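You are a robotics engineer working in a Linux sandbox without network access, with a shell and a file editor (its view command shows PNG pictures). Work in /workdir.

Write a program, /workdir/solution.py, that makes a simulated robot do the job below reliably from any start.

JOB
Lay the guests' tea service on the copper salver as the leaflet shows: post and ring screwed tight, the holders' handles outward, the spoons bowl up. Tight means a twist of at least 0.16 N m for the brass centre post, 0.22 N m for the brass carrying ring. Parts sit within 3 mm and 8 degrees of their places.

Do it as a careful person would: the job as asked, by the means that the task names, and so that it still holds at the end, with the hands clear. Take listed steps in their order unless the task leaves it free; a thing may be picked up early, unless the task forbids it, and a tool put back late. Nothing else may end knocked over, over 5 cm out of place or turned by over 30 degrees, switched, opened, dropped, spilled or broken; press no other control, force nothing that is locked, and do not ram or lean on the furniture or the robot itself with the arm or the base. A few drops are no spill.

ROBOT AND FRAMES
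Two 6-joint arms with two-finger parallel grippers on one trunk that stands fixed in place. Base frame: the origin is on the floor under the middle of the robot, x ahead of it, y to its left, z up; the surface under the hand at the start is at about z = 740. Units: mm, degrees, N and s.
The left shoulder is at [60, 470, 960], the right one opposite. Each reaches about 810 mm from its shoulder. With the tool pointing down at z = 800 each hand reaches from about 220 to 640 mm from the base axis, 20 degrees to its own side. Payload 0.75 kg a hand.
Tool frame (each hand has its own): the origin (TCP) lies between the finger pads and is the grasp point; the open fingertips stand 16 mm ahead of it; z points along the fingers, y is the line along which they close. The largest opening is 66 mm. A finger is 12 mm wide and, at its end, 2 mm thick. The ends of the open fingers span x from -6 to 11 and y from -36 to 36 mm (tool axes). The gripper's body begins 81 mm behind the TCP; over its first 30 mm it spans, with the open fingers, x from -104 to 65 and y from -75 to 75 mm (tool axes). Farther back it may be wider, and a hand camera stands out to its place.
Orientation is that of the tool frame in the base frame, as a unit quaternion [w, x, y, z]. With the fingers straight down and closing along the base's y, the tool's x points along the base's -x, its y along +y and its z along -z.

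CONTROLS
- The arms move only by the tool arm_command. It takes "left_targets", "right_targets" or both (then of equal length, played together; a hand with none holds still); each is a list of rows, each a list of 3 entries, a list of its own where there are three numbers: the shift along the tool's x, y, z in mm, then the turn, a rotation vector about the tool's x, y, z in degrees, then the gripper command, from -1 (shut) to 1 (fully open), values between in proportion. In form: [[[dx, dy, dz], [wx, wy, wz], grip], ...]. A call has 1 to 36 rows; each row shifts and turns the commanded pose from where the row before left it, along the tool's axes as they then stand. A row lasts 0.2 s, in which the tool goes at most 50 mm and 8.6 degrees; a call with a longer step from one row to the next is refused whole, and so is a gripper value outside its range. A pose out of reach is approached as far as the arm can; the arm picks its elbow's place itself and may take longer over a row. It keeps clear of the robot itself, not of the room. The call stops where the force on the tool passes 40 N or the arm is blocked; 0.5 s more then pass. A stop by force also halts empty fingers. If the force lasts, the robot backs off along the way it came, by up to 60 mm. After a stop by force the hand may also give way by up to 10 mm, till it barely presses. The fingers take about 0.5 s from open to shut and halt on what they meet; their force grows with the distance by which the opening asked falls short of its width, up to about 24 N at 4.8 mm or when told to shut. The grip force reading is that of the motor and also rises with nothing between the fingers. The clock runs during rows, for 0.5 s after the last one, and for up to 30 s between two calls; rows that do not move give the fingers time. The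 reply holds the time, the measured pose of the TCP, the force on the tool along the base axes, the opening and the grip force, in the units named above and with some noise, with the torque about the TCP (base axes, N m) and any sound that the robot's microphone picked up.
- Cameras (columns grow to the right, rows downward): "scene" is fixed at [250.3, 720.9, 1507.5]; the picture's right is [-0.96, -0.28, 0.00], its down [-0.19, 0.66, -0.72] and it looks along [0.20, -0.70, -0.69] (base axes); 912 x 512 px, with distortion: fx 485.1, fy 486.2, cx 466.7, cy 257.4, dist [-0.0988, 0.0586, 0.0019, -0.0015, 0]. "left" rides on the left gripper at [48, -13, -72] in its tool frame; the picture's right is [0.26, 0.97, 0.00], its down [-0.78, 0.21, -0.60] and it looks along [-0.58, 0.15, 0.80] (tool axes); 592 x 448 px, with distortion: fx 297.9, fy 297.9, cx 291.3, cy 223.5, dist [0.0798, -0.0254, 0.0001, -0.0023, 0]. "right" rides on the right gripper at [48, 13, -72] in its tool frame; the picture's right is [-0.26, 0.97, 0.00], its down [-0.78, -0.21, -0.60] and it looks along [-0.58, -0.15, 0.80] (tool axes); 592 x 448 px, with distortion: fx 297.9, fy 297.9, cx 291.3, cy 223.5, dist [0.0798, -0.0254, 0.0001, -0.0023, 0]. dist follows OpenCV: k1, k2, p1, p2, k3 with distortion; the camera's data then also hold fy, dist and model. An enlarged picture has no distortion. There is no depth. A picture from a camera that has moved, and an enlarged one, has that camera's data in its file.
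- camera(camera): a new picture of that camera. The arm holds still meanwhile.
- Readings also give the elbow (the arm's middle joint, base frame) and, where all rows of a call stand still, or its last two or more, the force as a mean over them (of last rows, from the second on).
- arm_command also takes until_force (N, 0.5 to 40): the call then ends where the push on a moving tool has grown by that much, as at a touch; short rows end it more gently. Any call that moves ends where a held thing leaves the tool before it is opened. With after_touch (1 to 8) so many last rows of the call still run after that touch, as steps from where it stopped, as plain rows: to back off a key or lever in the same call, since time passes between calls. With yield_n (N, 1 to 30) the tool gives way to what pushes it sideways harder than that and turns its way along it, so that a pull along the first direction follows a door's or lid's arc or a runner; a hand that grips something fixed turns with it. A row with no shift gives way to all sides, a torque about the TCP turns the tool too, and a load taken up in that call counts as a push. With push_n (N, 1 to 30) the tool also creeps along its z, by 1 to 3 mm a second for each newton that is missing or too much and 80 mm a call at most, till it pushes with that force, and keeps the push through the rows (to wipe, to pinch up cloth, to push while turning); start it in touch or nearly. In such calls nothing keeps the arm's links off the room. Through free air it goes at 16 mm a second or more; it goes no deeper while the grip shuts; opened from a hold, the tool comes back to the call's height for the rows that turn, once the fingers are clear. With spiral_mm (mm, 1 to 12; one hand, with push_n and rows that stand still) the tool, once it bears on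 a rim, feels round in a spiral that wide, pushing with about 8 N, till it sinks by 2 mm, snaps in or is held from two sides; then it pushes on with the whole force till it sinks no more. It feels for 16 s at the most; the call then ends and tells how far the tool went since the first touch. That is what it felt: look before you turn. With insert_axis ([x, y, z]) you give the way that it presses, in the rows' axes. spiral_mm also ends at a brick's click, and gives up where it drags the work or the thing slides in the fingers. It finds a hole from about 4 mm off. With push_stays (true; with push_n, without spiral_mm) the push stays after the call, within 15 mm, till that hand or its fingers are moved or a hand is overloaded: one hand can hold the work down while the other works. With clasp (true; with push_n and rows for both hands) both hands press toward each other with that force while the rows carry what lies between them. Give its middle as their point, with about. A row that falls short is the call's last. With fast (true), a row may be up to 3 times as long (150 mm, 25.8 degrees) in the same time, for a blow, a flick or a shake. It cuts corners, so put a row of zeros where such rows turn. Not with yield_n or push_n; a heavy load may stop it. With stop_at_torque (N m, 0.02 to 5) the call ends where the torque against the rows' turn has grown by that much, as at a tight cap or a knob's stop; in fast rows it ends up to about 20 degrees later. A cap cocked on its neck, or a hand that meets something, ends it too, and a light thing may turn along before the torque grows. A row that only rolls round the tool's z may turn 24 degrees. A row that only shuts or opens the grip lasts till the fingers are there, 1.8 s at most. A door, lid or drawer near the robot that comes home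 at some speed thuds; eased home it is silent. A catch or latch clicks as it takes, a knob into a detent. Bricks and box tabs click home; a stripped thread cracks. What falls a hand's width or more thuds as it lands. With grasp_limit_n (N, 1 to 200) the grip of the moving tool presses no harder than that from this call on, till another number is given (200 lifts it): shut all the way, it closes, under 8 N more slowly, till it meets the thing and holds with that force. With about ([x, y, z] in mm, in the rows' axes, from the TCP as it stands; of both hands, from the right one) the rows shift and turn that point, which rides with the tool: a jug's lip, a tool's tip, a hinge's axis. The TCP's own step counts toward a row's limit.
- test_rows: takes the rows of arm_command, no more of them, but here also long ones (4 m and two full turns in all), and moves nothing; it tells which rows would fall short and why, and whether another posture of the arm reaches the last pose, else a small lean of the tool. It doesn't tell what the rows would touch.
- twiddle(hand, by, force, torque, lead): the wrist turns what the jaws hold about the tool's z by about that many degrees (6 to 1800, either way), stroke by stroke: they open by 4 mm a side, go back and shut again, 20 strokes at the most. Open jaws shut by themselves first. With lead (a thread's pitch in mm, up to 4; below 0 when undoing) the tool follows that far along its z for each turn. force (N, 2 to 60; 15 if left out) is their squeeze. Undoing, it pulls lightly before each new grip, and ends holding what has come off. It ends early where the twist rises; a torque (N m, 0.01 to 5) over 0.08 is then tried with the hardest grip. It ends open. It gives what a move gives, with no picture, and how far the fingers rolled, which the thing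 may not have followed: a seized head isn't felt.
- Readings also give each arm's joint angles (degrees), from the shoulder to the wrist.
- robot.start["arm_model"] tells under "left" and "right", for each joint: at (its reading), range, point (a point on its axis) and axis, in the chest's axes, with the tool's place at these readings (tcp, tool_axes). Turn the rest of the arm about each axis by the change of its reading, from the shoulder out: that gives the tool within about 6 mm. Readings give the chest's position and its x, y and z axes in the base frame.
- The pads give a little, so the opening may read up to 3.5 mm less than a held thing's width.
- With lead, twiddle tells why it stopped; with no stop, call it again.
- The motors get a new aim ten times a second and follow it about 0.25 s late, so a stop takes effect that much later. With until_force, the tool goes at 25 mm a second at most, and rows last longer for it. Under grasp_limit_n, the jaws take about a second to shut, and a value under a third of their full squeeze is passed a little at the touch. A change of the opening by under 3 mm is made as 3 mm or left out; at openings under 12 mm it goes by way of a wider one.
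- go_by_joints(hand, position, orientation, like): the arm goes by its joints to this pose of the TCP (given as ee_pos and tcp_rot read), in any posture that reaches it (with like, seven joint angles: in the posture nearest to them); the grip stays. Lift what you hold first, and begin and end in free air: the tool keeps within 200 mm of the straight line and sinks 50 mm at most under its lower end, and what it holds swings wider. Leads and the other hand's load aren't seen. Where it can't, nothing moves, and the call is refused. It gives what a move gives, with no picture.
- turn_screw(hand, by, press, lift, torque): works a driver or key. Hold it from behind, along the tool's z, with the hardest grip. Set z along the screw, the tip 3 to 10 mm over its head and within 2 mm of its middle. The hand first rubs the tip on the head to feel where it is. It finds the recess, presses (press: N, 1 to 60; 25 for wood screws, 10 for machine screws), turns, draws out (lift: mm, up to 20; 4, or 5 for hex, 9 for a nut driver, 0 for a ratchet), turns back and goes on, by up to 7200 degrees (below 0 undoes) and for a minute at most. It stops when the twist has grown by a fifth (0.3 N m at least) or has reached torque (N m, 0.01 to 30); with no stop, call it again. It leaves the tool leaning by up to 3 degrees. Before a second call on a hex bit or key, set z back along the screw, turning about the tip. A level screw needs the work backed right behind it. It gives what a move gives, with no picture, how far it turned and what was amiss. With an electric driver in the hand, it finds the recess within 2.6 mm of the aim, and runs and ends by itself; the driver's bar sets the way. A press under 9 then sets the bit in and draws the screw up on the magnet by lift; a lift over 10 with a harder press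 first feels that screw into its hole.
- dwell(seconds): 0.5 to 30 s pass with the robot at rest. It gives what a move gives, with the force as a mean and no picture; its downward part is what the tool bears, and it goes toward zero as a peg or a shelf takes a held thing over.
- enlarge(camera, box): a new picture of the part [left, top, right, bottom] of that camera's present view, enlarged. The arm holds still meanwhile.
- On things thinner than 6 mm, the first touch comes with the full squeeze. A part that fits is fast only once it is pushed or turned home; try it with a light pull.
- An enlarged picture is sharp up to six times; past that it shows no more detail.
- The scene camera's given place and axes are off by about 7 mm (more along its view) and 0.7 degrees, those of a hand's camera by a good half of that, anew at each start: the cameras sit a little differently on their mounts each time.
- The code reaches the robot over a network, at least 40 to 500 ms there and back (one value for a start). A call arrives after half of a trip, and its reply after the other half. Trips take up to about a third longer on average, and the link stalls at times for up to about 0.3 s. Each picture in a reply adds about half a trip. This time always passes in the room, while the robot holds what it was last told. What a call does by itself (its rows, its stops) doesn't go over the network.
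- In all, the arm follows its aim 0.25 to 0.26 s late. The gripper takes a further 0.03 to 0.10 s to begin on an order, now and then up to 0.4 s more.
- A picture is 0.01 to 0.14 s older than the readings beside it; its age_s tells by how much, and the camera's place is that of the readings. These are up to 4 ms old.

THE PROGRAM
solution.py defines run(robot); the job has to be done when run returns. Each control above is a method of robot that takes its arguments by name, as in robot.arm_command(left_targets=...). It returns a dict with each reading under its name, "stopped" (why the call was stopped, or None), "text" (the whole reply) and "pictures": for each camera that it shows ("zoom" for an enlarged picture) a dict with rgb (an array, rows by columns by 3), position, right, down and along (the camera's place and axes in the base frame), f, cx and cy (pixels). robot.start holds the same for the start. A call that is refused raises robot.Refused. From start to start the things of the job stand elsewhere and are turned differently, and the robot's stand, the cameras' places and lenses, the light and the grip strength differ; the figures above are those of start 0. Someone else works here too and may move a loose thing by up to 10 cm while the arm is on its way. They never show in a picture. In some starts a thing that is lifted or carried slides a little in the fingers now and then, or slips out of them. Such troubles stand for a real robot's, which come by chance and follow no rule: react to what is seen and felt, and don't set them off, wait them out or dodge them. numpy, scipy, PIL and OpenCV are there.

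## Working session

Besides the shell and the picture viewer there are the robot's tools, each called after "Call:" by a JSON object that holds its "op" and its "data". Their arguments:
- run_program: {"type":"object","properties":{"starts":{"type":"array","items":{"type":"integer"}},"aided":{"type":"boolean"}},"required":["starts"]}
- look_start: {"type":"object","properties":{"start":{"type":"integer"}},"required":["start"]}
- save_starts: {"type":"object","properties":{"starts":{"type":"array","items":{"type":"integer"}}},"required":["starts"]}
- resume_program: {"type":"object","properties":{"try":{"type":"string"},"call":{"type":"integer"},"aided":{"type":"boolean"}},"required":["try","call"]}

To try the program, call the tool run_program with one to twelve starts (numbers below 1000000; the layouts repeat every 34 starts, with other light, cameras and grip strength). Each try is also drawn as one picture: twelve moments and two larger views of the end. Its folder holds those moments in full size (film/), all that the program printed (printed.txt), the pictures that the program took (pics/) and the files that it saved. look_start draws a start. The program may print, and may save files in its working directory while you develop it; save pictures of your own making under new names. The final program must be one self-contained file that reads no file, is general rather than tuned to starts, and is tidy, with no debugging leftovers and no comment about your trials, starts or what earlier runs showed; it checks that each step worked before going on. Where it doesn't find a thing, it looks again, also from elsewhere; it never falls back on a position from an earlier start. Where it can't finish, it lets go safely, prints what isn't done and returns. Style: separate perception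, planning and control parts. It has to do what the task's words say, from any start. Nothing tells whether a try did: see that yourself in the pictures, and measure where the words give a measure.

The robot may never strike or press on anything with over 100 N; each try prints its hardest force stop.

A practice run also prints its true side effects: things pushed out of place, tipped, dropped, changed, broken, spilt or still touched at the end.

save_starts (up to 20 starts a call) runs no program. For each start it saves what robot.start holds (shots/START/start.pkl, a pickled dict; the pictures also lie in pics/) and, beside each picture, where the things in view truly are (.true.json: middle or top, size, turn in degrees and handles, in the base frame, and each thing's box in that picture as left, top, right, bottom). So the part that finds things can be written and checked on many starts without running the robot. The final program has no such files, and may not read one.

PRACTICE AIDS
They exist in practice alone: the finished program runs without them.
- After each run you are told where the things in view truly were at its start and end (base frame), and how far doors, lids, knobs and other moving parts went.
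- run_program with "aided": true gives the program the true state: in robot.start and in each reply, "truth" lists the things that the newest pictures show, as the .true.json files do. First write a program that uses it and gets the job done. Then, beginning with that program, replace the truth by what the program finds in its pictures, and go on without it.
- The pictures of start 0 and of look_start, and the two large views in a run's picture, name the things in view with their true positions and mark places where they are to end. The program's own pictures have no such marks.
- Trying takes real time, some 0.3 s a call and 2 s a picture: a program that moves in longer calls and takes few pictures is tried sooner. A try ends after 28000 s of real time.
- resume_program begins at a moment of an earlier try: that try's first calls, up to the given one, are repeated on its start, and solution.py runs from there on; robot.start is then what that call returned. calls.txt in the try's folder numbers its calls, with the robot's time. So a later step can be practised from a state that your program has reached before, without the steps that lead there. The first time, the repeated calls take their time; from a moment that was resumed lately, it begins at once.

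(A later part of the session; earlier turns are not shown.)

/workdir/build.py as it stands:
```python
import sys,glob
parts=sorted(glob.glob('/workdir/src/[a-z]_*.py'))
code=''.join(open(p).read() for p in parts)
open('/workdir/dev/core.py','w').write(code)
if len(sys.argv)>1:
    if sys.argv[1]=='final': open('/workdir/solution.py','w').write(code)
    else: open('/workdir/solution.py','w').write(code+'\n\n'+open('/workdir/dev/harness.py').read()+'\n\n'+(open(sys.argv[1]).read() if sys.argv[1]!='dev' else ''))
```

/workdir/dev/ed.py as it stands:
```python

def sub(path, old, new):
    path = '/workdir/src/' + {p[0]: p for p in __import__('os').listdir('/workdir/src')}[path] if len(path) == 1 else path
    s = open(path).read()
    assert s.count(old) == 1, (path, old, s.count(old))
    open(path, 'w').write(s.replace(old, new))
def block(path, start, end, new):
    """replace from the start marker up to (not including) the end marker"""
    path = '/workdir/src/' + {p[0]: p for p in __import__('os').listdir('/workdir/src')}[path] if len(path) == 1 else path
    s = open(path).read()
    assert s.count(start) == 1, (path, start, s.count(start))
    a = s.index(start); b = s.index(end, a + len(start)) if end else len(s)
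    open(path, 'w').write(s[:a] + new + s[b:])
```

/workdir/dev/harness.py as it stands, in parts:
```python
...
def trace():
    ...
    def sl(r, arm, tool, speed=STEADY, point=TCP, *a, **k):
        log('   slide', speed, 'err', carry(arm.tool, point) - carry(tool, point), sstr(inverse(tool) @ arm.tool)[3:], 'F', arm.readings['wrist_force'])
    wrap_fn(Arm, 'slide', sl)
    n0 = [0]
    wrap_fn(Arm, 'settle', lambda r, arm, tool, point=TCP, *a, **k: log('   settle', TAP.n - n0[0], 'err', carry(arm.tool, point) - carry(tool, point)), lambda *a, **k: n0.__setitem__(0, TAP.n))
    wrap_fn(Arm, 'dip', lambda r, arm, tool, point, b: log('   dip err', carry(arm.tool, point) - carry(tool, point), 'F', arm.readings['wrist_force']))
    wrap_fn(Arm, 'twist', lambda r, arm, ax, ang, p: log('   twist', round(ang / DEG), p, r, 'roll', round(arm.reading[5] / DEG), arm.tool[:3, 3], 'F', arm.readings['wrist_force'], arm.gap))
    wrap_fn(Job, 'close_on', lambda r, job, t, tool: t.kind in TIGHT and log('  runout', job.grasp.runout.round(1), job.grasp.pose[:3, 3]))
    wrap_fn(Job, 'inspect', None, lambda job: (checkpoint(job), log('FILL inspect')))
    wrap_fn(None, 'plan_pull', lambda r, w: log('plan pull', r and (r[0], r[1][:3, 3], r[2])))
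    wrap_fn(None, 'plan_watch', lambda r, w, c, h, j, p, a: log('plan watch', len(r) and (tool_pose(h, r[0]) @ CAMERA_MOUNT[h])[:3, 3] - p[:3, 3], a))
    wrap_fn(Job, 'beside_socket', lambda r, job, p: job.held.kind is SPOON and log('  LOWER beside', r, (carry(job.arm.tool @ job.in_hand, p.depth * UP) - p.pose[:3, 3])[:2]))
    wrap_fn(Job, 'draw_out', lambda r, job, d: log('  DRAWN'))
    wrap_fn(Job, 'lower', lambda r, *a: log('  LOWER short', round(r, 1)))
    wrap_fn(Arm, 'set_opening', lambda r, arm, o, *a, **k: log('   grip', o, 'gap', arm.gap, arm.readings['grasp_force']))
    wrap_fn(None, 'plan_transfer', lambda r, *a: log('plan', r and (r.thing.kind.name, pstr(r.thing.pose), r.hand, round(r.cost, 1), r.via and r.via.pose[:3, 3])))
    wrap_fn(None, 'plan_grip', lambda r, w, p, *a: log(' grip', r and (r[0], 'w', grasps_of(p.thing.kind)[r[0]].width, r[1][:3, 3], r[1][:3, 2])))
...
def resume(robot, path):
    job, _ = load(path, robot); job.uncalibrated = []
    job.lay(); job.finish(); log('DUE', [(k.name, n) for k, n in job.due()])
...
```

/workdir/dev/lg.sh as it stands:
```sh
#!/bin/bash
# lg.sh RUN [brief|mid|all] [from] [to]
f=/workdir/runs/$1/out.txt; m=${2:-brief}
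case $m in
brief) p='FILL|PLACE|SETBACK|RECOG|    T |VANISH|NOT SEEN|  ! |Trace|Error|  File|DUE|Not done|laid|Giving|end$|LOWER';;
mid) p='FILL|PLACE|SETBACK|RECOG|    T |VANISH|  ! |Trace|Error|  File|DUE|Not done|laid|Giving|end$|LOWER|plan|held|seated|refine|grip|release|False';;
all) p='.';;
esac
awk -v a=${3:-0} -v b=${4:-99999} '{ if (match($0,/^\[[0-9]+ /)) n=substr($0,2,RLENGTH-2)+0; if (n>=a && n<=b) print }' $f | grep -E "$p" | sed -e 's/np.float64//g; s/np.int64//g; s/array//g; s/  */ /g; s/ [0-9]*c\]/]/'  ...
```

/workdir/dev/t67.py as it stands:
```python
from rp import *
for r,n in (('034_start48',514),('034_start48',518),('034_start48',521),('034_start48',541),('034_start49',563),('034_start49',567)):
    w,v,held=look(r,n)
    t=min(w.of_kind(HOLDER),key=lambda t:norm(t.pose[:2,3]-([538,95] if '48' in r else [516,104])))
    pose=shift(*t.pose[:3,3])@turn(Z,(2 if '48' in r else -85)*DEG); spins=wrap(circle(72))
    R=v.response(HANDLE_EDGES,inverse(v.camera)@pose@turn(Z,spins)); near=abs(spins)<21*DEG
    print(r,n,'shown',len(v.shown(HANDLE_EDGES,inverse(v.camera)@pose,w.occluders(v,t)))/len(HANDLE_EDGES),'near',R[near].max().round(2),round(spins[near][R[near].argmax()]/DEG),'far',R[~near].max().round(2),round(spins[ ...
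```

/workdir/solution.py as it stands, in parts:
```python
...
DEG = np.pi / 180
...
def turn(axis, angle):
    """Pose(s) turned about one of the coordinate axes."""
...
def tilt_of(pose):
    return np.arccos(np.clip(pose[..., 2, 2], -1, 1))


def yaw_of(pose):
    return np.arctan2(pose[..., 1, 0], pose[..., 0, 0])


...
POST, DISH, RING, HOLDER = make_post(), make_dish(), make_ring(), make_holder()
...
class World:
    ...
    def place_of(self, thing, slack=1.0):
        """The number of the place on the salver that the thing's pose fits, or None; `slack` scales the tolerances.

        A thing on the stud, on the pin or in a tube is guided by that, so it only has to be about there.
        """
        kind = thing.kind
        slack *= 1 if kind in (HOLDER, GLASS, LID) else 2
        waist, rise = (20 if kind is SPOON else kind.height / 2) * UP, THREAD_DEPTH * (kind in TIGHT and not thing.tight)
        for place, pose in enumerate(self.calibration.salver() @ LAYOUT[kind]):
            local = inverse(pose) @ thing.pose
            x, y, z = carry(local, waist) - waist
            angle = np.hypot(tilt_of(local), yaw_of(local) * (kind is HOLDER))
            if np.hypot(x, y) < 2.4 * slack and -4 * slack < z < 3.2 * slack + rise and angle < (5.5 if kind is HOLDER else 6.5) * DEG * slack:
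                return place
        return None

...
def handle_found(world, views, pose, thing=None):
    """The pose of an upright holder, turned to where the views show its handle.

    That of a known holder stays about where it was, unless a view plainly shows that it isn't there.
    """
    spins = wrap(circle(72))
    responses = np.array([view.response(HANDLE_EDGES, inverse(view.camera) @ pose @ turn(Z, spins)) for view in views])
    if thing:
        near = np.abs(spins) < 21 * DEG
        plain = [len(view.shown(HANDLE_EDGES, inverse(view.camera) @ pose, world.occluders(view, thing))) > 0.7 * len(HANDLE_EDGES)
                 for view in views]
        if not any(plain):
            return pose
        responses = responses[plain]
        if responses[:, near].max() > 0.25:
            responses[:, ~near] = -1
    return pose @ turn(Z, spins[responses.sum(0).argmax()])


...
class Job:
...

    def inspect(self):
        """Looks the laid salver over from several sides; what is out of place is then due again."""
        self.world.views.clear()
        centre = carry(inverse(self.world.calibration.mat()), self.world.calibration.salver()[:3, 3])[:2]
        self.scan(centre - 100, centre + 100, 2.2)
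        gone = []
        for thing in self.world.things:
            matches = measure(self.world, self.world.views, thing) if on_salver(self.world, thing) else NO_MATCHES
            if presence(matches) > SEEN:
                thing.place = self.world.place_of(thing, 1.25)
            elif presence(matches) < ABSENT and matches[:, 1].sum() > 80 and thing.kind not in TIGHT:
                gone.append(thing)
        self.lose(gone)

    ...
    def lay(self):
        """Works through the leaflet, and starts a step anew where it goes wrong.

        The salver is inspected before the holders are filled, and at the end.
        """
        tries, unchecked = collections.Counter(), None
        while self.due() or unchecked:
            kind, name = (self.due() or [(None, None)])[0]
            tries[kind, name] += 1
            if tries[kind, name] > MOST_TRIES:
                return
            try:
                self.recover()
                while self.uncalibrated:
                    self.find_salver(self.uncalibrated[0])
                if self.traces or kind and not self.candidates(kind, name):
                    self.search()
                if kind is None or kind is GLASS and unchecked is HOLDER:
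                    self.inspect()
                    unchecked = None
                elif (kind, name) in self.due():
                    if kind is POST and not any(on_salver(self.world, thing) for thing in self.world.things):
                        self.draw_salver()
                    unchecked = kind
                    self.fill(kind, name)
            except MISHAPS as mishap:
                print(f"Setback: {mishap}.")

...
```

```bash
cd /workdir/dev; time python3 t67.py; grep -E "PLACE holder" ../runs/034_start46/out.txt | head -20; W=200 ./lg.sh 034_start46 mid 560 760 | head -90
```

```text
034_start48 514 shown 1.0 near 0.31 0 far 0.24 -155
034_start48 518 shown 1.0 near 0.49 0 far 0.32 -80
034_start48 521 shown 0.19444444444444445 near 0.07 0 far 0.31 165
034_start48 541 shown 1.0 near 0.3 5 far 0.18 175
034_start49 563 shown 1.0 near 0.51 0 far 0.28 -155
034_start49 567 shown 1.0 near 0.44 0 far 0.16 160
[439 682s 63c] PLACE holder 0 off [ 0.7 -1.  -0.6] tilt 0.2 yaw 1
[465 731s 67c] PLACE holder 3 off [-0.4 -0.1 -0.5] tilt 0.0 yaw 1
[493 781s 72c] PLACE holder 1 off [-0.5 -0.5 -0.7] tilt 0.1 yaw -1
[522 831s 75c] PLACE holder 2 off [-0.2  0.4 -0.8] tilt 0.1 yaw 1
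[542 871s 81c] PLACE holder 0 off [ 0.5 -0.3 -0.1] tilt 0.1 yaw -0
[542 871s 82c] PLACE holder 3 off [-0.4 -0.2 -0.2] tilt 0.3 yaw 5
[542 871s 82c] PLACE holder 1 off [-0.7 -0.5 -0.2] tilt 0.3 yaw -1
[542 871s 83c] PLACE holder 2 off [-0.   0.4 -0.2] tilt 0.1 yaw -0
[1104 1947s 180c] PLACE holder 0 off [-0.6 -0.1  0.1] tilt 0.2 yaw -1
[1104 1947s 180c] PLACE holder 3 off [0.1 0.7 0.2] tilt 0.3 yaw 5
[1104 1947s 181c] PLACE holder 1 off [0.  0.5 0.3] tilt 0.1 yaw -1
[1104 1947s 182c] PLACE holder 2 off [ 0.2 -0.4  0.5] tilt 0.2 yaw -0
[565 930s] LOWER short -1.2
[567 933s] grip 66.0 gap 65.6 0.0
[569 935s] grip 66.0 gap 65.6 0.1
[570 935s] seated glass [571.4 120.4 768.5] t0.3 y-99 moved [ 0.2 0.4 -1.4] sup 0.85 pre 1.37 [192.]
[570 935s] PLACE glass 0 off [ 0.4 -0.1 -0.5] tilt 0.3 yaw -98
[570 935s] FILL glass 3
[570 935s] plan ('glass', '[538.6 435.5 751.6] t0.1 y-0', 'left', (0.6), None)
[570 935s] grip ((10), 'w', (57.), ([540.29, 433.8 , 838.07]), ([ 0.12, -0.12, -0.99]))
[572 943s] refine glass [539. 437. 752.] t0.1 y-1 moved [0.4 1.5 0.4] sup 0.76 pre 1.19 [202.]
[572 943s] grip ((10), 'w', (57.), ([540.6 , 435.55, 838.49]), ([ 0.12, -0.13, -0.98]))
[575 946s] refine glass [539.1 437. 751.9] t0.0 y0 moved [ 0.1 0. -0.1] sup 0.78 pre 1.24 [217.]
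[578 953s] grip 0 gap 52.1 32.4
[580 954s] held glass change [ 0.1 0. -0.1 -0.2 0. 0.1] foot [16.5 0.4 85.3] dfoot [ 0.2 0.4 -0.1] [538.6 436.7 763.5] t0.1 y44 sup 0.75 pre 1.19 [220.] gap 52.1
[580 954s] release (3, '[489.8 41.7 769. ] t0.0 y29', ([ 0.08, -0.15, -0.99]))
[584 965s] held glass change [-0. 0. -0.1 0.1 0. 0. ] foot [16.6 0.2 85.2] dfoot [ 0. -0.2 -0.1] [489.8 41.6 803.1] t0.2 y29 sup 0.81 pre 1.2 [218.] gap 52.1
[584 965s] release (3, '[489.9 41.8 769. ] t0.0 y29', ([ 0.08, -0.15, -0.99]))
[590 974s] LOWER short -1.1
[592 976s] grip 66.0 gap 66.0 0.1
[594 979s] grip 66.0 gap 66.0 0.0
[595 979s] seated glass [490.8 41.1 768.6] t0.2 y29 moved [-0.6 0.4 0.7] sup 0.77 pre 1.15 [194.]
[595 979s] PLACE glass 3 off [ 0.7 0.6 -0.4] tilt 0.2 yaw 120
[595 979s] FILL glass 1
[595 979s] plan ('glass', '[452. 435.2 751.7] t0.2 y0', 'left', (0.0), None)
[595 979s] grip ((12), 'w', (57.), ([455.17, 434.35, 837.64]), ([-0., 0., -1.]))
[599 989s] refine glass [453.3 435.3 752. ] t0.3 y0 moved [1.3 0.1 0.3] sup 0.78 pre 1.27 [188.]
[599 989s] grip ((12), 'w', (57.), ([455.81, 434.55, 838.01]), ([ 0., 0., -1.]))
[602 993s] refine glass [453. 435.1 751.8] t0.2 y-6 moved [-0.3 -0.3 -0.2] sup 0.75 pre 1.26 [209.]
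[606 1000s] grip 0 gap 51.7 31.7
[608 1002s] held glass change [-0.2 -0. -0.2 0.2 -0.1 -0.1] foot [ 3.7 -0.5 85.8] dfoot [-0.4 -0.3 -0.2] [453.4 435.6 762.6] t0.2 y75 sup 0.77 pre 1.15 [211.] gap 51.7
[608 1002s] release (1, '[492.2 201.6 769. ] t0.0 y-166', ([-0.01, -0. , -1. ]))
[612 1012s] held glass change [ 0. 0.1 -0.1 0.1 -0.1 0.2] foot [ 3.6 -0.7 85.7] dfoot [-0.1 -0.1 -0.1] [493.3 201.9 803.6] t0.2 y-166 sup 0.83 pre 1.2 [209.] gap 51.7
[612 1012s] release (1, '[492.1 201.4 769. ] t0.0 y-166', ([-0.01, -0. , -1. ]))
[620 1024s] LOWER short -0.9
[622 1026s] grip 66.0 gap 65.8 0.0
[624 1028s] grip 66.0 gap 65.8 0.1
[625 1028s] seated glass [491.2 200.8 768.7] t0.1 y-166 moved [ 0.3 -0.4 0.5] sup 0.88 pre 1.35 [190.]
[625 1028s] PLACE glass 1 off [-0.3 0.6 -0.3] tilt 0.1 yaw 104
[625 1028s] FILL glass 2
[625 1028s] plan ('glass', '[624.2 434.9 751.9] t0.1 y0', 'left', (0.0), None)
[625 1028s] grip ((12), 'w', (57.), ([622.14, 437. , 837.91]), ([-0., 0., -1.]))
[627 1033s] refine glass [624.7 435.6 751.2] t0.1 y-1 moved [ 0.5 0.7 -0.8] sup 0.78 pre 1.29 [190.]
[627 1033s] grip ((12), 'w', (57.), ([622.69, 437.74, 837.16]), ([-0., -0., -1.]))
[630 1036s] refine glass [624.8 435.6 751. ] t0.0 y-1 moved [ 0.2 -0. -0.1] sup 0.78 pre 1.28 [211.]
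[633 1043s] grip 0 gap 51.9 31.5
[635 1044s] held glass change [-0.6 0. 0.1 -0.5 -0.3 0.6] foot [ 2.6 0.6 86. ] dfoot [-1. 0.7 0.1] [623.3 436.5 760.7] t0.8 y-136 sup 0.77 pre 1.16 [209.] gap 51.9
[635 1044s] release (2, '[410.9 121.8 769. ] t0.0 y-76', ([-0. , 0.01, -1. ]))
[640 1062s] held glass change [ 0. 0. -0.1 0. 0. -0.1] foot [ 2.7 0.6 85.9] dfoot [ 0.1 -0.1 -0.1] [408.7 121. 801.2] t0.2 y-76 sup 0.84 pre 1.23 [209.] gap 51.9
[640 1062s] release (2, '[410.9 121.8 769. ] t0.0 y-76', ([-0. , 0.01, -1. ]))
[652 1078s] LOWER short -1.0
[654 1080s] grip 66.0 gap 66.0 0.0
[656 1083s] grip 66.0 gap 66.0 0.0
[657 1083s] seated glass [411.5 122.4 768.5] t0.1 y-75 moved [ 0.6 -0.1 0.5] sup 0.83 pre 1.31 [184.]
[657 1083s] PLACE glass 2 off [-0.6 0.2 -0.5] tilt 0.1 yaw 106
[657 1083s] FILL lid 0
[657 1083s] plan ('lid', '[ 453.8 -196.5 752. ] t0.0 y-0', 'right', (4.2), ([370.51, -36.27, 752. ]))
[659 1093s] grip ((12), 'w', (13), ([ 456.42, -195. , 791.04]), ([-0., -0., -1.]))
[662 1100s] refine lid [ 453.9 -196.1 750.9] t0.1 y-0 moved [ 0.1 0.5 -1.1] sup 0.93 pre 1.44 [173.]
[662 1100s] grip ((12), 'w', (13), ([ 456.54, -194.61, 789.9 ]), ([-0., 0., -1.]))
[665 1103s] refine lid [ 454.1 -196.2 750.6] t0.2 y0 moved [ 0.2 -0.1 -0.3] sup 0.94 pre 1.43 [185.]
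[669 1110s] grip 0 gap 11.7 31.8
[671 1111s] held lid change [-0.1 -0.2 0.4 0. -0.3 -0.5] foot [ 3. -0.2 38.4] dfoot [-0.3 -0.3 0.4] [ 453.9 -196.5 760.7] t0.2 y120 sup 0.94 pre 1.42 [158.] gap 11.7
[671 1111s] release (None, '[370.5 -36.3 752. ] t0.0 y0', ([ 0. , 0.01, -1. ]))
[675 1122s] held lid change [-0.2 -0. -0. -0.3 0.1 -0. ] foot [ 2.9 -0. 38.4] dfoot [-0.1 0.2 -0. ] [371.9 -37.8 763.3] t0.2 y0 sup 0.94 pre 1.43 [158.] gap 11.7
[675 1122s] release (None, '[370.5 -36.3 752. ] t0.0 y0', ([-0.01, 0. , -1. ]))
[680 1129s] LOWER short -0.8
[682 1131s] grip 29.0 gap 28.6 0.0
[684 1134s] grip 40 gap 39.6 0.0
[685 1134s] refine lid [370.7 -36.4 751.4] t0.2 y0 moved [ 0.5 -0.2 0.1] sup 0.95 pre 1.47 [179.]
[685 1134s] PLACE lid None off [ 79.3 -118.1 -97.8] tilt 0.2 yaw 91
[685 1134s] FILL lid 0
[685 1134s] plan ('lid', '[370.7 -36.4 751.4] t0.2 y0', 'left', (0.2), None)
[687 1144s] grip ((16), 'w', (13), ([364.66, -38.16, 788.71]), ([ 0.33, 0.09, -0.94]))
[690 1153s] refine lid [371.1 -37. 751.9] t0.3 y0 moved [ 0.4 -0.6 0.5] sup 0.94 pre 1.43 [132.]
[690 1153s] grip ((16), 'w', (13), ([365.19, -38.49, 789.25]), ([ 0.33, 0.09, -0.94]))
[693 1156s] refine lid [370.9 -36.9 752.2] t0.3 y0 moved [-0.2 0. 0.3] sup 0.93 pre 1.43 [133.]
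[697 1163s] grip 0 gap 11.7 32.3
[699 1165s] held lid change [ 0. 0.1 -0.5 -0.1 -0.1 0.2] foot [-7. 0.3 36.8] dfoot [-0. 0.1 -0.5] [369.3 -36.6 763.7] t0.4 y-75 sup 0.92 pre 1.31 [104.] gap 11.7
[699 1165s] release (0, '[570.9 120.4 849.2] t0.0 y-91', ([ 0.34, 0. , -0.94]))
[703 1173s] held lid change [ 0.1 -0. -0.2 -0. 0.1 -0. ] foot [-6.8 0.3 36.7] dfoot [ 0.2 0. -0.1] [570.4 121.8 866.3] t0.2 y-91 sup 0.89 pre 1.24 [105.] gap 11.7
[703 1173s] release (0, '[570.8 120.6 849.2] t0.0 y-91', ([ 0.34, 0. , -0.94]))
[706 1177s] LOWER short -1.8
[708 1179s] grip 29.0 gap 28.6 0.0
[710 1182s] grip 40 gap 39.6 0.0
[711 1182s] seated lid [571.8 119.7 847.5] t0.2 y-91 moved [ 0.2 0.1 -0.2] sup 0.92 pre 1.37 [128.]
[711 1182s] PLACE lid 0 off [ 1. -1.1 -1.7] tilt 0.2 yaw -90
[711 1182s] FILL lid 3
[711 1182s] plan ('lid', '[ 577.1 -278.8 739.9] t0.1 y0', 'right', (0.4), None)
[712 1190s] grip ((19), 'w', (13), ([ 571.37, -273.15, 775.37]), ([ 0.41, -0.4 , -0.82]))
[715 1199s] refine lid [ 578.3 -278.5 738.8] t0.3 y0 moved [ 1. 0.3 -1.1] sup 0.95 pre 1.45 [160.]
[715 1199s] grip ((19), 'w', (13), ([ 572.55, -272.89, 774.29]), ([ 0.4 , -0.4 , -0.82]))
real	0m3.082s
user	0m2.855s
sys	0m0.346s
```

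```bash
cd /workdir/dev; cat > _e.py <<'EOF'
from ed import *
sub('c', '''        near = np.abs(spins) < 21 * DEG
        plain =''', '''        plain =''')
sub('c', '''        responses = responses[plain]
        if responses[:, near].max() > 0.25:
            responses[:, ~near] = -1
    return pose @ turn(Z, spins[responses.sum(0).argmax()])''', '''        responses = responses[plain] + 0.15 * (np.abs(spins) < 21 * DEG)
    return pose @ turn(Z, spins[responses.sum(0).argmax()])''')
sub('c', '''            angle = np.hypot(tilt_of(local), yaw_of(local) * (kind is HOLDER))
            if np.hypot(x, y) < 2.4 * slack and -4 * slack < z < 3.2 * slack + rise and angle < (5.5 if kind is HOLDER else 6.5) * DEG * slack:
''', '''            askew = np.hypot(tilt_of(local) / 6.5, yaw_of(local) * (kind is HOLDER) / 5.5) / DEG
            if max(np.hypot(x, y) / 2.4, -z / 6, (z - rise) / 3.2, askew) < slack:
''')
sub('f', '''    def inspect(self):
        """Looks the laid salver over from several sides; what is out of place is then due again."""''', '''    def inspect(self, slack):
        """Looks the salver over from several sides; what is out of place, with that slack, is then due again."""''')
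sub('f', "self.world.place_of(thing, 1.25)", "self.world.place_of(thing, slack)")
sub('f', "                    self.inspect()\n", "                    self.inspect(0.9 if kind else 1.25)\n")
sub('f', "        The salver is inspected before the holders are filled, and at the end.", "        The salver is inspected at the end, and more strictly before the holders are filled.")
EOF
python3 _e.py; sed -i "s/wrap_fn(Job, 'inspect', None, lambda job: /wrap_fn(Job, 'inspect', None, lambda job, *a: /" harness.py
cat > x40.py <<'EOF'
def main(robot): resume(robot, '/workdir/runs/034_start51/state_757.pkl')
EOF
cd ..; python3 build.py; python3 build.py dev/x40.py; tail -3 solution.py; W=200 dev/lg.sh 034_start51 mid 725 790 | head -50; sed -n 1,200p src/d_planning.py
```

```text
def main(robot): resume(robot, '/workdir/runs/034_start51/state_757.pkl')
[726 1294s] LOWER short -1.8
[728 1296s] grip 29.0 gap 28.6 0.0
[730 1300s] grip 40 gap 39.6 0.1
[731 1300s] seated lid [464.6 119.6 847.4] t0.6 y-16 moved [-0.3 0.2 -0.4] sup 0.87 pre 1.28 [161.]
[731 1300s] PLACE lid 0 off [ 0.6 -0. -1.8] tilt 0.6 yaw -15
[731 1300s] FILL lid 2
[731 1300s] plan ('lid', '[ 495.9 -292. 740. ] t0.2 y-0', 'right', (0.3), None)
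[731 1300s] grip ((17), 'w', (13), ([ 491.09, -287.15, 776.8 ]), ([ 0.3 , -0.3 , -0.91]))
[735 1315s] refine lid [ 495.8 -291.9 740.2] t0.3 y-0 moved [-0.2 0. 0.2] sup 0.94 pre 1.42 [132.]
[735 1315s] grip ((17), 'w', (13), ([ 490.89, -286.86, 776.96]), ([ 0.3, -0.3, -0.9]))
[738 1320s] locate right False mat [381.23 119.14 -0.32 2.9 1.54 -0.32] trim [0. 0. 0. 0. 0. 0.] tool [ 485. -281. 793.]
[738 1320s] refine lid [ 497. -292.3 740.9] t0.4 y0 moved [ 1.2 -0.4 0.7] sup 0.94 pre 1.42 [131.]
[741 1325s] grip 0 gap 11.5 32.6
[743 1326s] locate right False mat [381.23 119.14 -0.32 2.9 1.54 -0.32] trim [-0. -0. 0. -0. 0. 0.] tool [ 492. -287. 788.]
[743 1326s] held lid change [-0.5 -0.2 -0.7 0.3 -0.1 -0.7] foot [-10.3 -0.3 35.7] dfoot [-0.5 -0.3 -0.7] [ 496.2 -291.3 751.7] t0.2 y-134 sup 0.9 pre 1.32 [121.] gap 11.5
[743 1326s] release (2, '[304.7 120.9 849.2] t0.0 y-53', ([ 0.34, 0.25, -0.91]))
[747 1337s] held lid change [-0.3 0.2 0.3 -0.1 0.1 0.8] foot [-10.5 -0.3 36.1] dfoot [-0.3 0.1 0.4] [303.8 120.3 866.5] t0.3 y-54 sup 0.89 pre 1.3 [117.] gap 11.5
[747 1337s] release (2, '[304.5 121. 849.2] t0.0 y-53', ([ 0.34, 0.25, -0.91]))
[752 1345s] LOWER short -1.8
[754 1347s] grip 29.0 gap 28.6 0.0
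[756 1350s] grip 40 gap 39.6 0.1
[757 1350s] seated lid [303.2 122.3 846.6] t0.4 y-54 moved [-0.1 -0.2 -0.3] sup 0.88 pre 1.33 [131.]
[757 1350s] PLACE lid 2 off [ 0.2 -0.8 -2.6] tilt 0.4 yaw 127
[757 1350s] FILL lid 1
[757 1350s] plan None
[757 1350s] plan None
[757 1350s] SETBACK there is no lid to be had
[757 1350s] FILL lid 1
[757 1350s] plan None
[757 1350s] plan None
[757 1350s] SETBACK there is no lid to be had
[757 1350s] FILL lid 1
[757 1350s] plan None
[757 1350s] plan None
[757 1350s] SETBACK there is no lid to be had
[757 1350s] FILL lid 1
[757 1350s] plan None
[757 1350s] plan None
[757 1350s] SETBACK there is no lid to be had
[757 1350s] FILL lid 1
[757 1350s] plan None
[757 1350s] plan None
[757 1350s] SETBACK there is no lid to be had
[757 1350s] FILL lid 1
[757 1350s] plan None
[757 1350s] plan None
[757 1350s] SETBACK there is no lid to be had
[757 1350s] FILL lid 1
[757 1350s] plan None
[757 1350s] plan None


# ======================================================================================================================
# Planning
# ======================================================================================================================

JOINT_LOW = np.array([-130, -95, 24, -110, 9, -166]) * DEG
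JOINT_HIGH = np.array([130, 69, 166, 110, 121, 166]) * DEG
JOINT_EASE = np.array([10, 6, 22, 50, 23, 20]) * DEG       # nearer than this to a limit, a posture is less welcome
LONGEST_SPAN, EASY_SPAN = 600.0, 592.0                      # from the shoulder to the wrist
EASY_EFFORT, MOST_EFFORT = 10.2, 11.9                       # N m; between these the shoulder lifts only slowly
CARRY_HEIGHT = 852.0                                        # over all loose things but the post, wherever they may be
HOVER = 12.0                                                # over the rim that a thing is put into
RELAY_COST = 4.0                                            # of setting a thing down and taking it anew
CLOSE_COST = 8.0                                            # of a pose that leaves next to no room


def strain(joints):
    """A cost that grows towards the limits of the joints; infinite beyond them."""
    room = np.minimum(joints - JOINT_LOW, JOINT_HIGH - joints)
    return np.where(np.all(room > 0, -1), np.sum(np.maximum(1 - room / JOINT_EASE, 0) ** 2, -1), np.inf)


def within_reach(hand, tools, point=np.zeros(3), span=LONGEST_SPAN):
    """The tool pose(s), leaned about a point of the tool as far as the arm's length demands, and those leans."""
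    pivot = carry(tools, point)
    to_wrist, to_shoulder = wrist_of(tools) - pivot, SHOULDER[hand] - pivot
    a, b = norm(to_wrist), norm(to_shoulder)
    lean = np.maximum(np.arccos(np.clip(np.sum(to_wrist * to_shoulder, -1) / (a * b), -1, 1))
                      - np.arccos(np.clip((a * a + b * b - span ** 2) / (2 * a * b), -1, 1)), 0)
    return turned_about(pivot, unit(np.cross(to_wrist, to_shoulder)) * lean[..., None]) @ tools, lean


def between(start, end, count):
    """Poses along the straight way from one pose to another, both included."""
    share = np.linspace(0, 1, count)[:, None]
    poses = start @ to_pose(share * to_step(inverse(start) @ end))
    poses[:, :3, 3] = start[:3, 3] + share * (end[:3, 3] - start[:3, 3])
    return poses


class Clutter:
    """All that the arm has to keep clear of: a height map grown by several margins, and the column on the salver.

    The column's dish overhangs, so it is kept as a table of distances by radius and height instead. `close` is the
    cost of going very close to things.
    """

    STEP, LOW, SIZE = 2.5, np.array([0.0, -700.0]), np.array([400, 640])
    MARGINS = (0, 2.5, 5, 7.5, 10, 15)

    def __init__(self, world, without=None, unseen=0.0, close=CLOSE_COST):
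        self.finger_costs = np.array([np.inf, close, 2, 0.8, 0.3, 0.1, 0])          # by the number of margins that are kept
        self.body_costs = np.array([np.inf, np.inf, close, 3, 1.2, 0.4, 0])
        mat, salver = world.calibration.mat(), world.calibration.salver()
        column = [thing for thing in world.others(without) if thing.place is not None and thing.kind in (POST, DISH, RING)]
        self.axis, free = salver[:3, 3].astype(np.float32), np.ones((64, 220), np.uint8)
        for thing in column:
            free[self.column_cells(carry(thing.pose, thing.kind.fine_skin))] = 0
        self.column = cv2.distanceTransform(free, cv2.DIST_L2, 5)
        cells = np.column_stack(grid(*(low + self.STEP * np.arange(size) for low, size in zip(self.LOW, self.SIZE)), [0]))
        tops = np.maximum(self.surroundings(world, cells), unseen)
        points = np.vstack([carry(salver, SALVER_SKIN), carry(mat, MAT_SKIN)] + [
            carry(thing.pose, thing.kind.skin) for thing in world.others(without) if thing not in column])
        np.maximum.at(tops, self.cells(points), points[:, 2])
        tops, ground = (layer.reshape(self.SIZE).astype(np.float32) for layer in (tops, world.level(cells)))
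        self.maps = []
        for margin in self.MARGINS:
            disc = cv2.getStructuringElement(cv2.MORPH_ELLIPSE, (2 * int(margin / self.STEP) + 1,) * 2)
            self.maps.append(np.maximum(cv2.dilate(tops, disc) + margin, cv2.dilate(ground, disc) + 0.4 * margin - 1.2).ravel())

    @staticmethod
    def surroundings(world, cells):
        """The heights of the robot's own stand, of the leaflet, and of what else may stand behind the mat."""
        back = inverse(world.calibration.mat())
        x, y, _ = carry(back, cells).T
        beside = [points[:, 1].min() - 12 for points in (carry(back @ thing.pose, thing.kind.hull) for thing in world.things)
                  if points[:, 0].max() > LEAFLET_FOOT and points[:, 1].min() > 100]
        leaflet = (x > LEAFLET_FOOT) & (y > LEAFLET_SPAN[0]) & (y < min(beside + [LEAFLET_SPAN[1]]))
        return np.max([np.where(leaflet, np.minimum(TABLE_Z + 2.5 * (x - LEAFLET_FOOT), 1020), 0),
                       np.where((x > LEAFLET_FOOT - 15) & (y <= LEAFLET_SPAN[0] - 100), TABLE_Z + 50, 0),
                       np.where(cells[:, 0] < 178, 838, 0)]
                      + [np.where(norm(cells[:, :2] - shoulder[:2]) < 95, 1030, 0) for shoulder in SHOULDER.values()], 0)

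    def keep_off(self, hand, joints, distance):
        """Adds an arm, with all that lies under it and so far about it."""
        frames, taken = joint_frames(hand, joints), np.zeros(self.SIZE, np.uint8)
        corners = np.array([(frames[i][1::-1, 3] - self.LOW[::-1]) / self.STEP for i in (2, 3, 6)], np.int32)
        cv2.polylines(taken, [corners], False, 1, int(2 * distance / self.STEP))
        self.maps = [np.where(taken.ravel(), np.float32(np.inf), heights) for heights in self.maps]
        return self

    def cells(self, points):
        i, j = (np.clip((points[..., axis] - np.float32(self.LOW[axis])) * np.float32(1 / self.STEP) + np.float32(0.5),
                        0, int(self.SIZE[axis]) - 1).astype(np.int32) for axis in (X, Y))
        return i * int(self.SIZE[1]) + j

    def column_cells(self, points):
        x, y, z = (points[..., axis] - self.axis[axis] for axis in (X, Y, Z))
        return np.minimum(np.sqrt(x * x + y * y) + 0.5, 63).astype(np.int32), np.clip(z + 0.5, 0, 219).astype(np.int32)

    def margins_kept(self, points, sag=0.0):
        """For each set of points, how many of the margins all of them keep."""
        cells, heights = self.cells(points), points[..., 2] - np.float32(sag)
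        kept, live = np.full(len(points), len(self.maps)), np.arange(len(points))
        for heightmap in self.maps[::-1]:
            live = live[np.any(heights[live] < heightmap[cells[live]], 1)]
            kept[live] -= 1
        gap = self.column[self.column_cells(points[kept > 0])].min(1, initial=99)
        kept[kept > 0] = np.minimum(kept[kept > 0], np.searchsorted(self.MARGINS, gap - 1))
        return kept

    def room(self, hand, joints, openings, load=np.zeros((0, 3)), stride=1):
        """The margins that the fingers and their load keep, and those that the rest of the arm keeps."""
        frames = joint_frames(hand, joints)
        tools = frames[-1].astype(np.float32)
        finger, kept = FINGER_SKIN[::stride].astype(np.float32), []
        for side in (1, -1):
            moved = tools @ shift(y=side * np.broadcast_to(openings, len(tools)) / 2).astype(np.float32)
            kept.append(self.margins_kept(carry(moved, finger * np.float32([1, side, 1]))))
        kept.append(self.margins_kept(carry(tools, load.astype(np.float32))))
        body = np.concatenate([carry(tools, BODY_SKIN[hand][::stride].astype(np.float32)),
                               carry(frames[3].astype(np.float32), FOREARM_SKIN[::stride].astype(np.float32))], 1)
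        return np.min(kept, 0), self.margins_kept(body, 3.0)

    def cost(self, hand, joints, openings):
        costs = np.zeros(len(joints))
        for stride in (13, 1):
            live = np.isfinite(costs)
            fingers, body = self.room(hand, joints[live], openings[live], stride=stride)
            costs[live] = self.finger_costs[fingers] + self.body_costs[body]
        return costs


class Grasp:
    """One or many ways to hold a thing: the tool's pose in the thing's frame, and what goes with it.

    The fingers come from `back` behind it with that `opening`, pass the thing's side for the last `depth` of the way,
    and close to the `width`. `mass` is that of the thing.
    """

    def __init__(self, *fields):
        self.fields = [np.asarray(field) for field in fields]
        self.pose, self.width, self.opening, self.back, self.depth, self.cost, self.mass = self.fields

    def __getitem__(self, index):
        return Grasp(*(field[index] for field in self.fields))

    def shifted_to(self, pose):
        return Grasp(pose, *self.fields[1:])

    @property
    def runout(self):
        """How far the thing is from turning true when the wrist rolls; infinite for a hoop that is held edge to edge."""
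        point, along = self.pose[..., :3, 3], self.pose[..., :3, 2]
        return np.where(self.width < 30, norm(point[..., :2] + 4 * along[..., :2]) + 60 * (np.pi - tilt_of(self.pose)), np.inf)

    @property
    def coaxial(self):
        return self.runout < 2


def touches(kind, pose, opening, margin):
    """Whether the gripper at a pose in the thing's frame comes within the margin of the thing."""
    points = carry(inverse(pose), kind.skin).astype(np.float32)
    near = on_finger(points[(np.abs(points[:, 0]) < 32) & (points[:, 2] < FINGERTIP + 3)], opening)
    return (FINGER.contains(near[near[:, 1] > -3], margin).any()
            or any(body.contains(points[points[:, 2] < -62], 6).any() for body in GRIPPER_BODY.values()))


@functools.cache
def grasps_of(kind):
    """The grasps in which only the pads touch a thing of the kind; for a round one, those with one heading."""
    pitches = np.r_[np.arange(-60, 61, 5), 68, 76, np.arange(90, 271, 18), -76, -68] * DEG
    rows = []
    for site in kind.sites:
        opening = site.opening
        nearby = kind.fine_skin[norm(kind.fine_skin - site.point) < opening / 2 + 35]
        for heading, pitch in itertools.product(site.headings, pitches):
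            poses = (shift(*site.point) @ turn(Z, heading - np.pi / 2) @ shift(np.arange(-6, 7, 2) if site.slack else [0])
                     @ turn(Y, np.pi + pitch) @ shift(-site.aside, 0, site.depth - FINGERTIP))
            (width, middle), pose = min(((pinch(carry(inverse(pose), nearby), opening), pose) for pose in poses),
                                        key=lambda option: option[0][0])
            pose = pose @ shift(y=middle * (site.slack > 0))
            if width < site.width + site.slack + 0.5 and not any(touches(kind, pose @ shift(z=-gap), opening, 1.5) for gap in (0, 25)):
                back = max(40, FINGERTIP + 15 - carry(inverse(pose), kind.hull)[:, 2].min())
                cost = site.hold + site.swivel * abs(wrap(pitch))
                rows.append((pose, max(width, site.width), opening, back, site.depth + 8, cost, kind.mass))
    return Grasp(*zip(*rows))


def handling_costs(clutter, hand, poses, grasps, depth):
    """The cost of taking a thing from each of the poses, or of leaving it there, with each of the grasps.

    `depth` is how far the thing has to move straight up or down there.
    """
    tools = poses[:, None] @ grasps.pose
    costs = np.where(tools[..., 2, 2] < -0.15, 0.3 * (1 + tools[..., 2, 2]) + 2 * np.abs(tools[..., 2, 1]), np.inf)
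    live = np.nonzero(np.isfinite(costs))
    joints = joints_for(hand, within_reach(hand, tools[live])[0])
```

Call:
{"op": "resume_program", "data": {"try": "034_start51", "call": 757}}

```text
start 51: the program ran to its end; ended at 2025 s after 293 calls; force stops 0; side effects: none; picture: runs/035_start51/film.png
truly, at the start (base frame, mm): copper service salver middle [385.0, 120.0, 774.0], turned -90.0 degrees; copper sugar dish middle [283.0, -85.0, 769.0], turned -90.0 degrees; copper glass holder middle [247.0, 305.0, 774.0], turned -22.0 degrees; blue-rimmed tea glass middle [233.0, 516.0, 783.0], turned 99.0 degrees; copper glass lid middle [222.0, -227.0, 766.0], turned -44.0 degrees; guest spoon middle [527.0, -15.0, 804.0], turned -90.0 degrees; copper glass holder middle [352.0, 327.0, 774.0], turned 90.0 degrees; blue-rimmed tea glass middle [352.0, 435.0, 795.0], turned -90.0 degrees; copper glass lid middle [352.0, -198.0, 770.0], turned -90.0 degrees; guest spoon middle [527.0, -57.0, 804.0], turned -90.0 degrees; copper glass holder middle [438.0, 327.0, 774.0], turned 90.0 degrees; blue-rimmed tea glass middle [438.0, 435.0, 795.0], turned -90.0 degrees; copper glass lid middle [414.0, -290.0, 758.0], turned 67.0 degrees; guest spoon middle [527.0, -99.0, 804.0], turned -90.0 degrees; copper glass holder middle [524.0, 327.0, 774.0], turned 90.0 degrees; blue-rimmed tea glass middle [524.0, 435.0, 795.0], turned -90.0 degrees
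truly, at the end (base frame, mm): copper service salver middle [388.0, 121.0, 774.0], turned -90.0 degrees; copper sugar dish middle [388.0, 120.0, 861.0], turned 97.0 degrees; copper glass holder middle [387.0, 28.0, 778.0], turned -90.0 degrees; blue-rimmed tea glass middle [390.0, 200.0, 811.0], turned 162.0 degrees; copper glass lid middle [390.0, 200.0, 866.0], turned 166.0 degrees; guest spoon middle [453.0, 189.0, 808.0], turned -147.0 degrees; copper glass holder middle [480.0, 121.0, 778.0], turned 0.0 degrees; blue-rimmed tea glass middle [307.0, 121.0, 811.0], turned -179.0 degrees; copper glass lid middle [468.0, 120.0, 866.0], turned 43.0 degrees; guest spoon middle [319.0, 187.0, 808.0], turned -77.0 degrees; copper glass holder middle [389.0, 212.0, 778.0], turned 89.0 degrees; blue-rimmed tea glass middle [467.0, 120.0, 811.0], turned 149.0 degrees; copper glass lid middle [387.0, 40.0, 866.0], turned -69.0 degrees; guest spoon middle [454.0, 54.0, 808.0], turned -75.0 degrees; copper glass holder middle [297.0, 121.0, 778.0], turned 179.0 degrees; blue-rimmed tea glass middle [387.0, 39.0, 811.0], turned 62.0 degrees
```

```bash
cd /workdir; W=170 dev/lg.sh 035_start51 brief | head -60
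```

```text
[0 0s] FILL lid 1
[30 1425s] LOWER short 0.7
[35 1430s] SETBACK the lid isn't where it was
[42 1446s] RECOGNISE [-143.61 -270.17] [ 16.39 -110.17] 0.88 True 3 views; missing [] 
 T lid [318. -58. 766.] t130 None
[42 1446s] FILL lid 1
[63 1504s] LOWER short -0.1
[68 1510s] SETBACK the lid isn't where it was
[75 1529s] RECOGNISE [-190.79 -246.8 ] [-30.79 -86.8 ] 0.88 True 3 views; missing [] 
 T lid [283. -55. 770.] t0 None
[75 1529s] FILL lid 1
[97 1581s] LOWER short -1.7
[102 1587s] PLACE lid 1 off [-1.5 -1.8 -0.8] tilt 0.4 yaw -2
[102 1587s] FILL spoon 0
[139 1662s] LOWER short -0.1
[141 1662s] LOWER beside False [ 0.94 -1.43]
[147 1671s] PLACE spoon 0 off [ 2.7 0.2 -0.1] tilt 4.4 yaw -103
[147 1671s] FILL spoon 1
[180 1758s] LOWER short -0.3
[182 1758s] LOWER beside False [0.16 0.38]
[188 1768s] PLACE spoon 1 off [ 1.7 -2.1 -0.6] tilt 3.2 yaw -114
[188 1768s] FILL spoon 3
[221 1850s] LOWER short 0.7
[223 1850s] LOWER beside False [ 1.39 -1.02]
[229 1858s] PLACE spoon 3 off [ 0.2 -0.6 -0.2] tilt 0.9 yaw 59
[229 1858s] FILL spoon 2
[264 1938s] LOWER short 0.8
[266 1938s] held spoon NOT SEEN sup 0.7 pre 0.92 [94. 15.] gap 3.8
[266 1938s] LOWER beside False [0.22 0.32]
[272 1947s] PLACE spoon 2 off [-2.4 1.6 -0.1] tilt 2.7 yaw 59
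[272 1947s] FILL inspect
[292 2007s] PLACE post 0 off [ 0.7 -3.3 0.7] tilt 3.8 yaw -159
[292 2007s] PLACE dish 0 off [ 0.1 -0.4 0.5] tilt 0.3 yaw -5
[292 2007s] PLACE ring 0 off [-0.1 -0.4 0.4] tilt 1.0 yaw -153
[292 2007s] PLACE holder 3 off [ 0.4 -0.2 0.5] tilt 0.2 yaw -0
[292 2007s] PLACE holder 0 off [-0.1 -0.1 0.4] tilt 0.2 yaw -1
[292 2007s] PLACE holder 2 off [-0.5 -0.2 0.3] tilt 0.4 yaw -0
[292 2007s] PLACE holder 1 off [-0.7 -0.8 0.1] tilt 0.2 yaw -1
[292 2007s] PLACE glass 3 off [ 1.3 -0.9 -0.3] tilt 0.1 yaw 109
[292 2007s] PLACE glass 0 off [-0.5 -0.5 -0.4] tilt 0.6 yaw 105
[292 2007s] PLACE glass 2 off [ 1.1 -0.6 0.1] tilt 0.1 yaw 105
[292 2007s] PLACE glass 1 off [-0.6 -1.2 -0.4] tilt 0.2 yaw 75
[292 2007s] PLACE lid 3 off [ 0.7 -0.8 -0.8] tilt 0.5 yaw 13
[292 2007s] PLACE lid 0 off [ 0.3 -0.7 -0.7] tilt 0.2 yaw -12
[292 2007s] PLACE lid 2 off [ 1.5 -0.5 -0.8] tilt 0.3 yaw 126
[292 2007s] PLACE lid 1 off [-1.1 -1.6 -0.5] tilt 0.3 yaw -4
[292 2007s] PLACE spoon 0 off [ 3.1 -0.2 -0.2] tilt 3.5 yaw -103
[292 2007s] PLACE spoon 1 off [ 2.6 -1.6 -0. ] tilt 2.1 yaw -125
[292 2007s] PLACE spoon 3 off [-0.1 -0.2 -0.1] tilt 0.4 yaw 57
[292 2007s] PLACE spoon 2 off [-2.3 1.2 0.1] tilt 2.0 yaw 59
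[293 2025s] DUE []
[293 2025s] end
```

View /workdir/runs/035_start51/film.png

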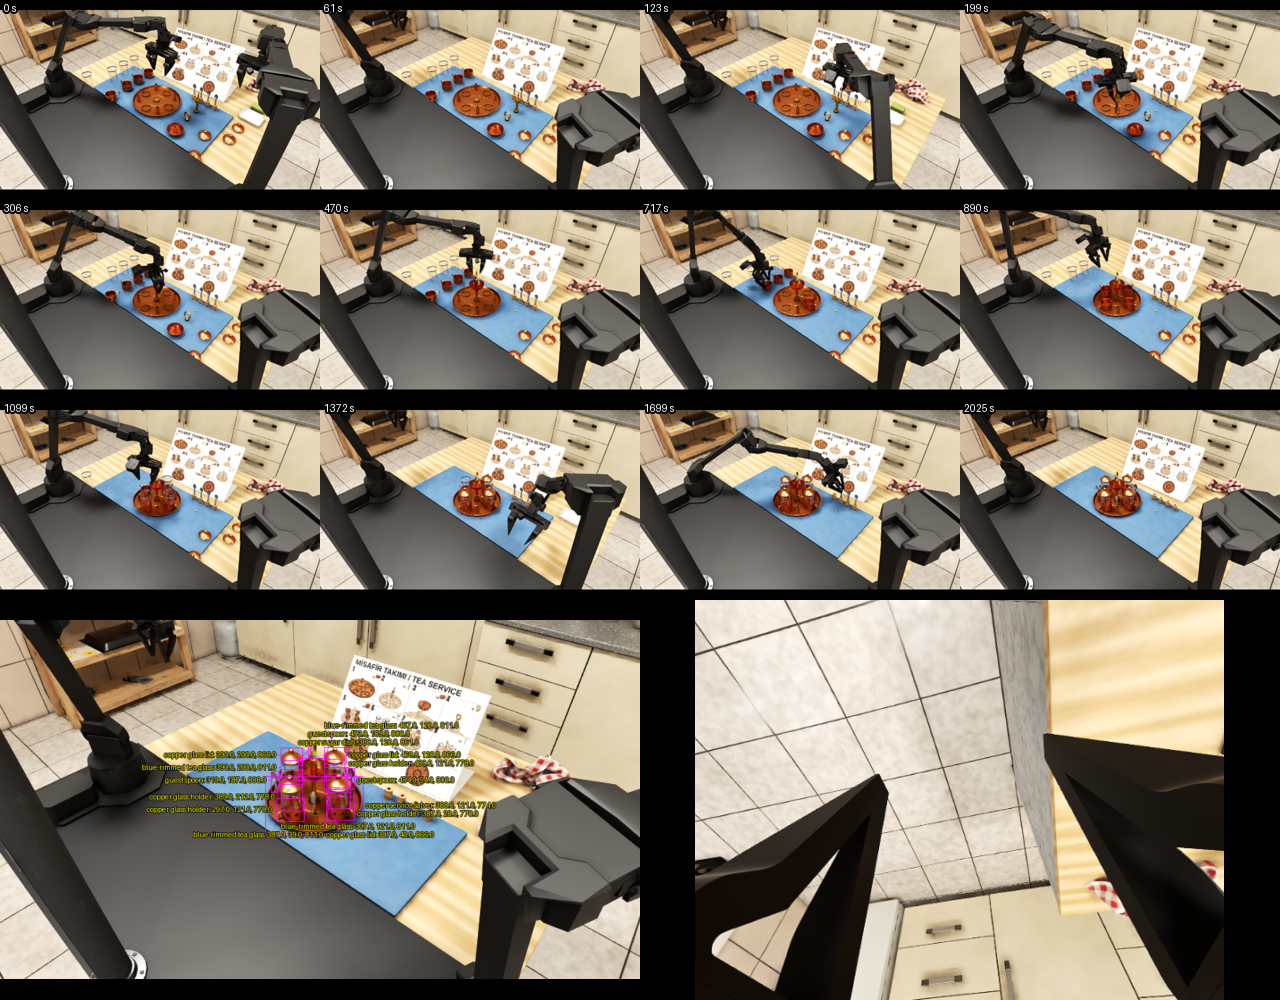

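```bash
cd /workdir; python3 build.py dev; tail -4 solution.py; rm -rf src_036; cp -r src src_036; df -h /workdir | tail -1; du -sh runs
```

```text
    except Exception: traceback.print_exc(file=sys.stdout)
    log('end')


/dev/vda        252G  6.1G   76G   8% /
4.3G	runs
```

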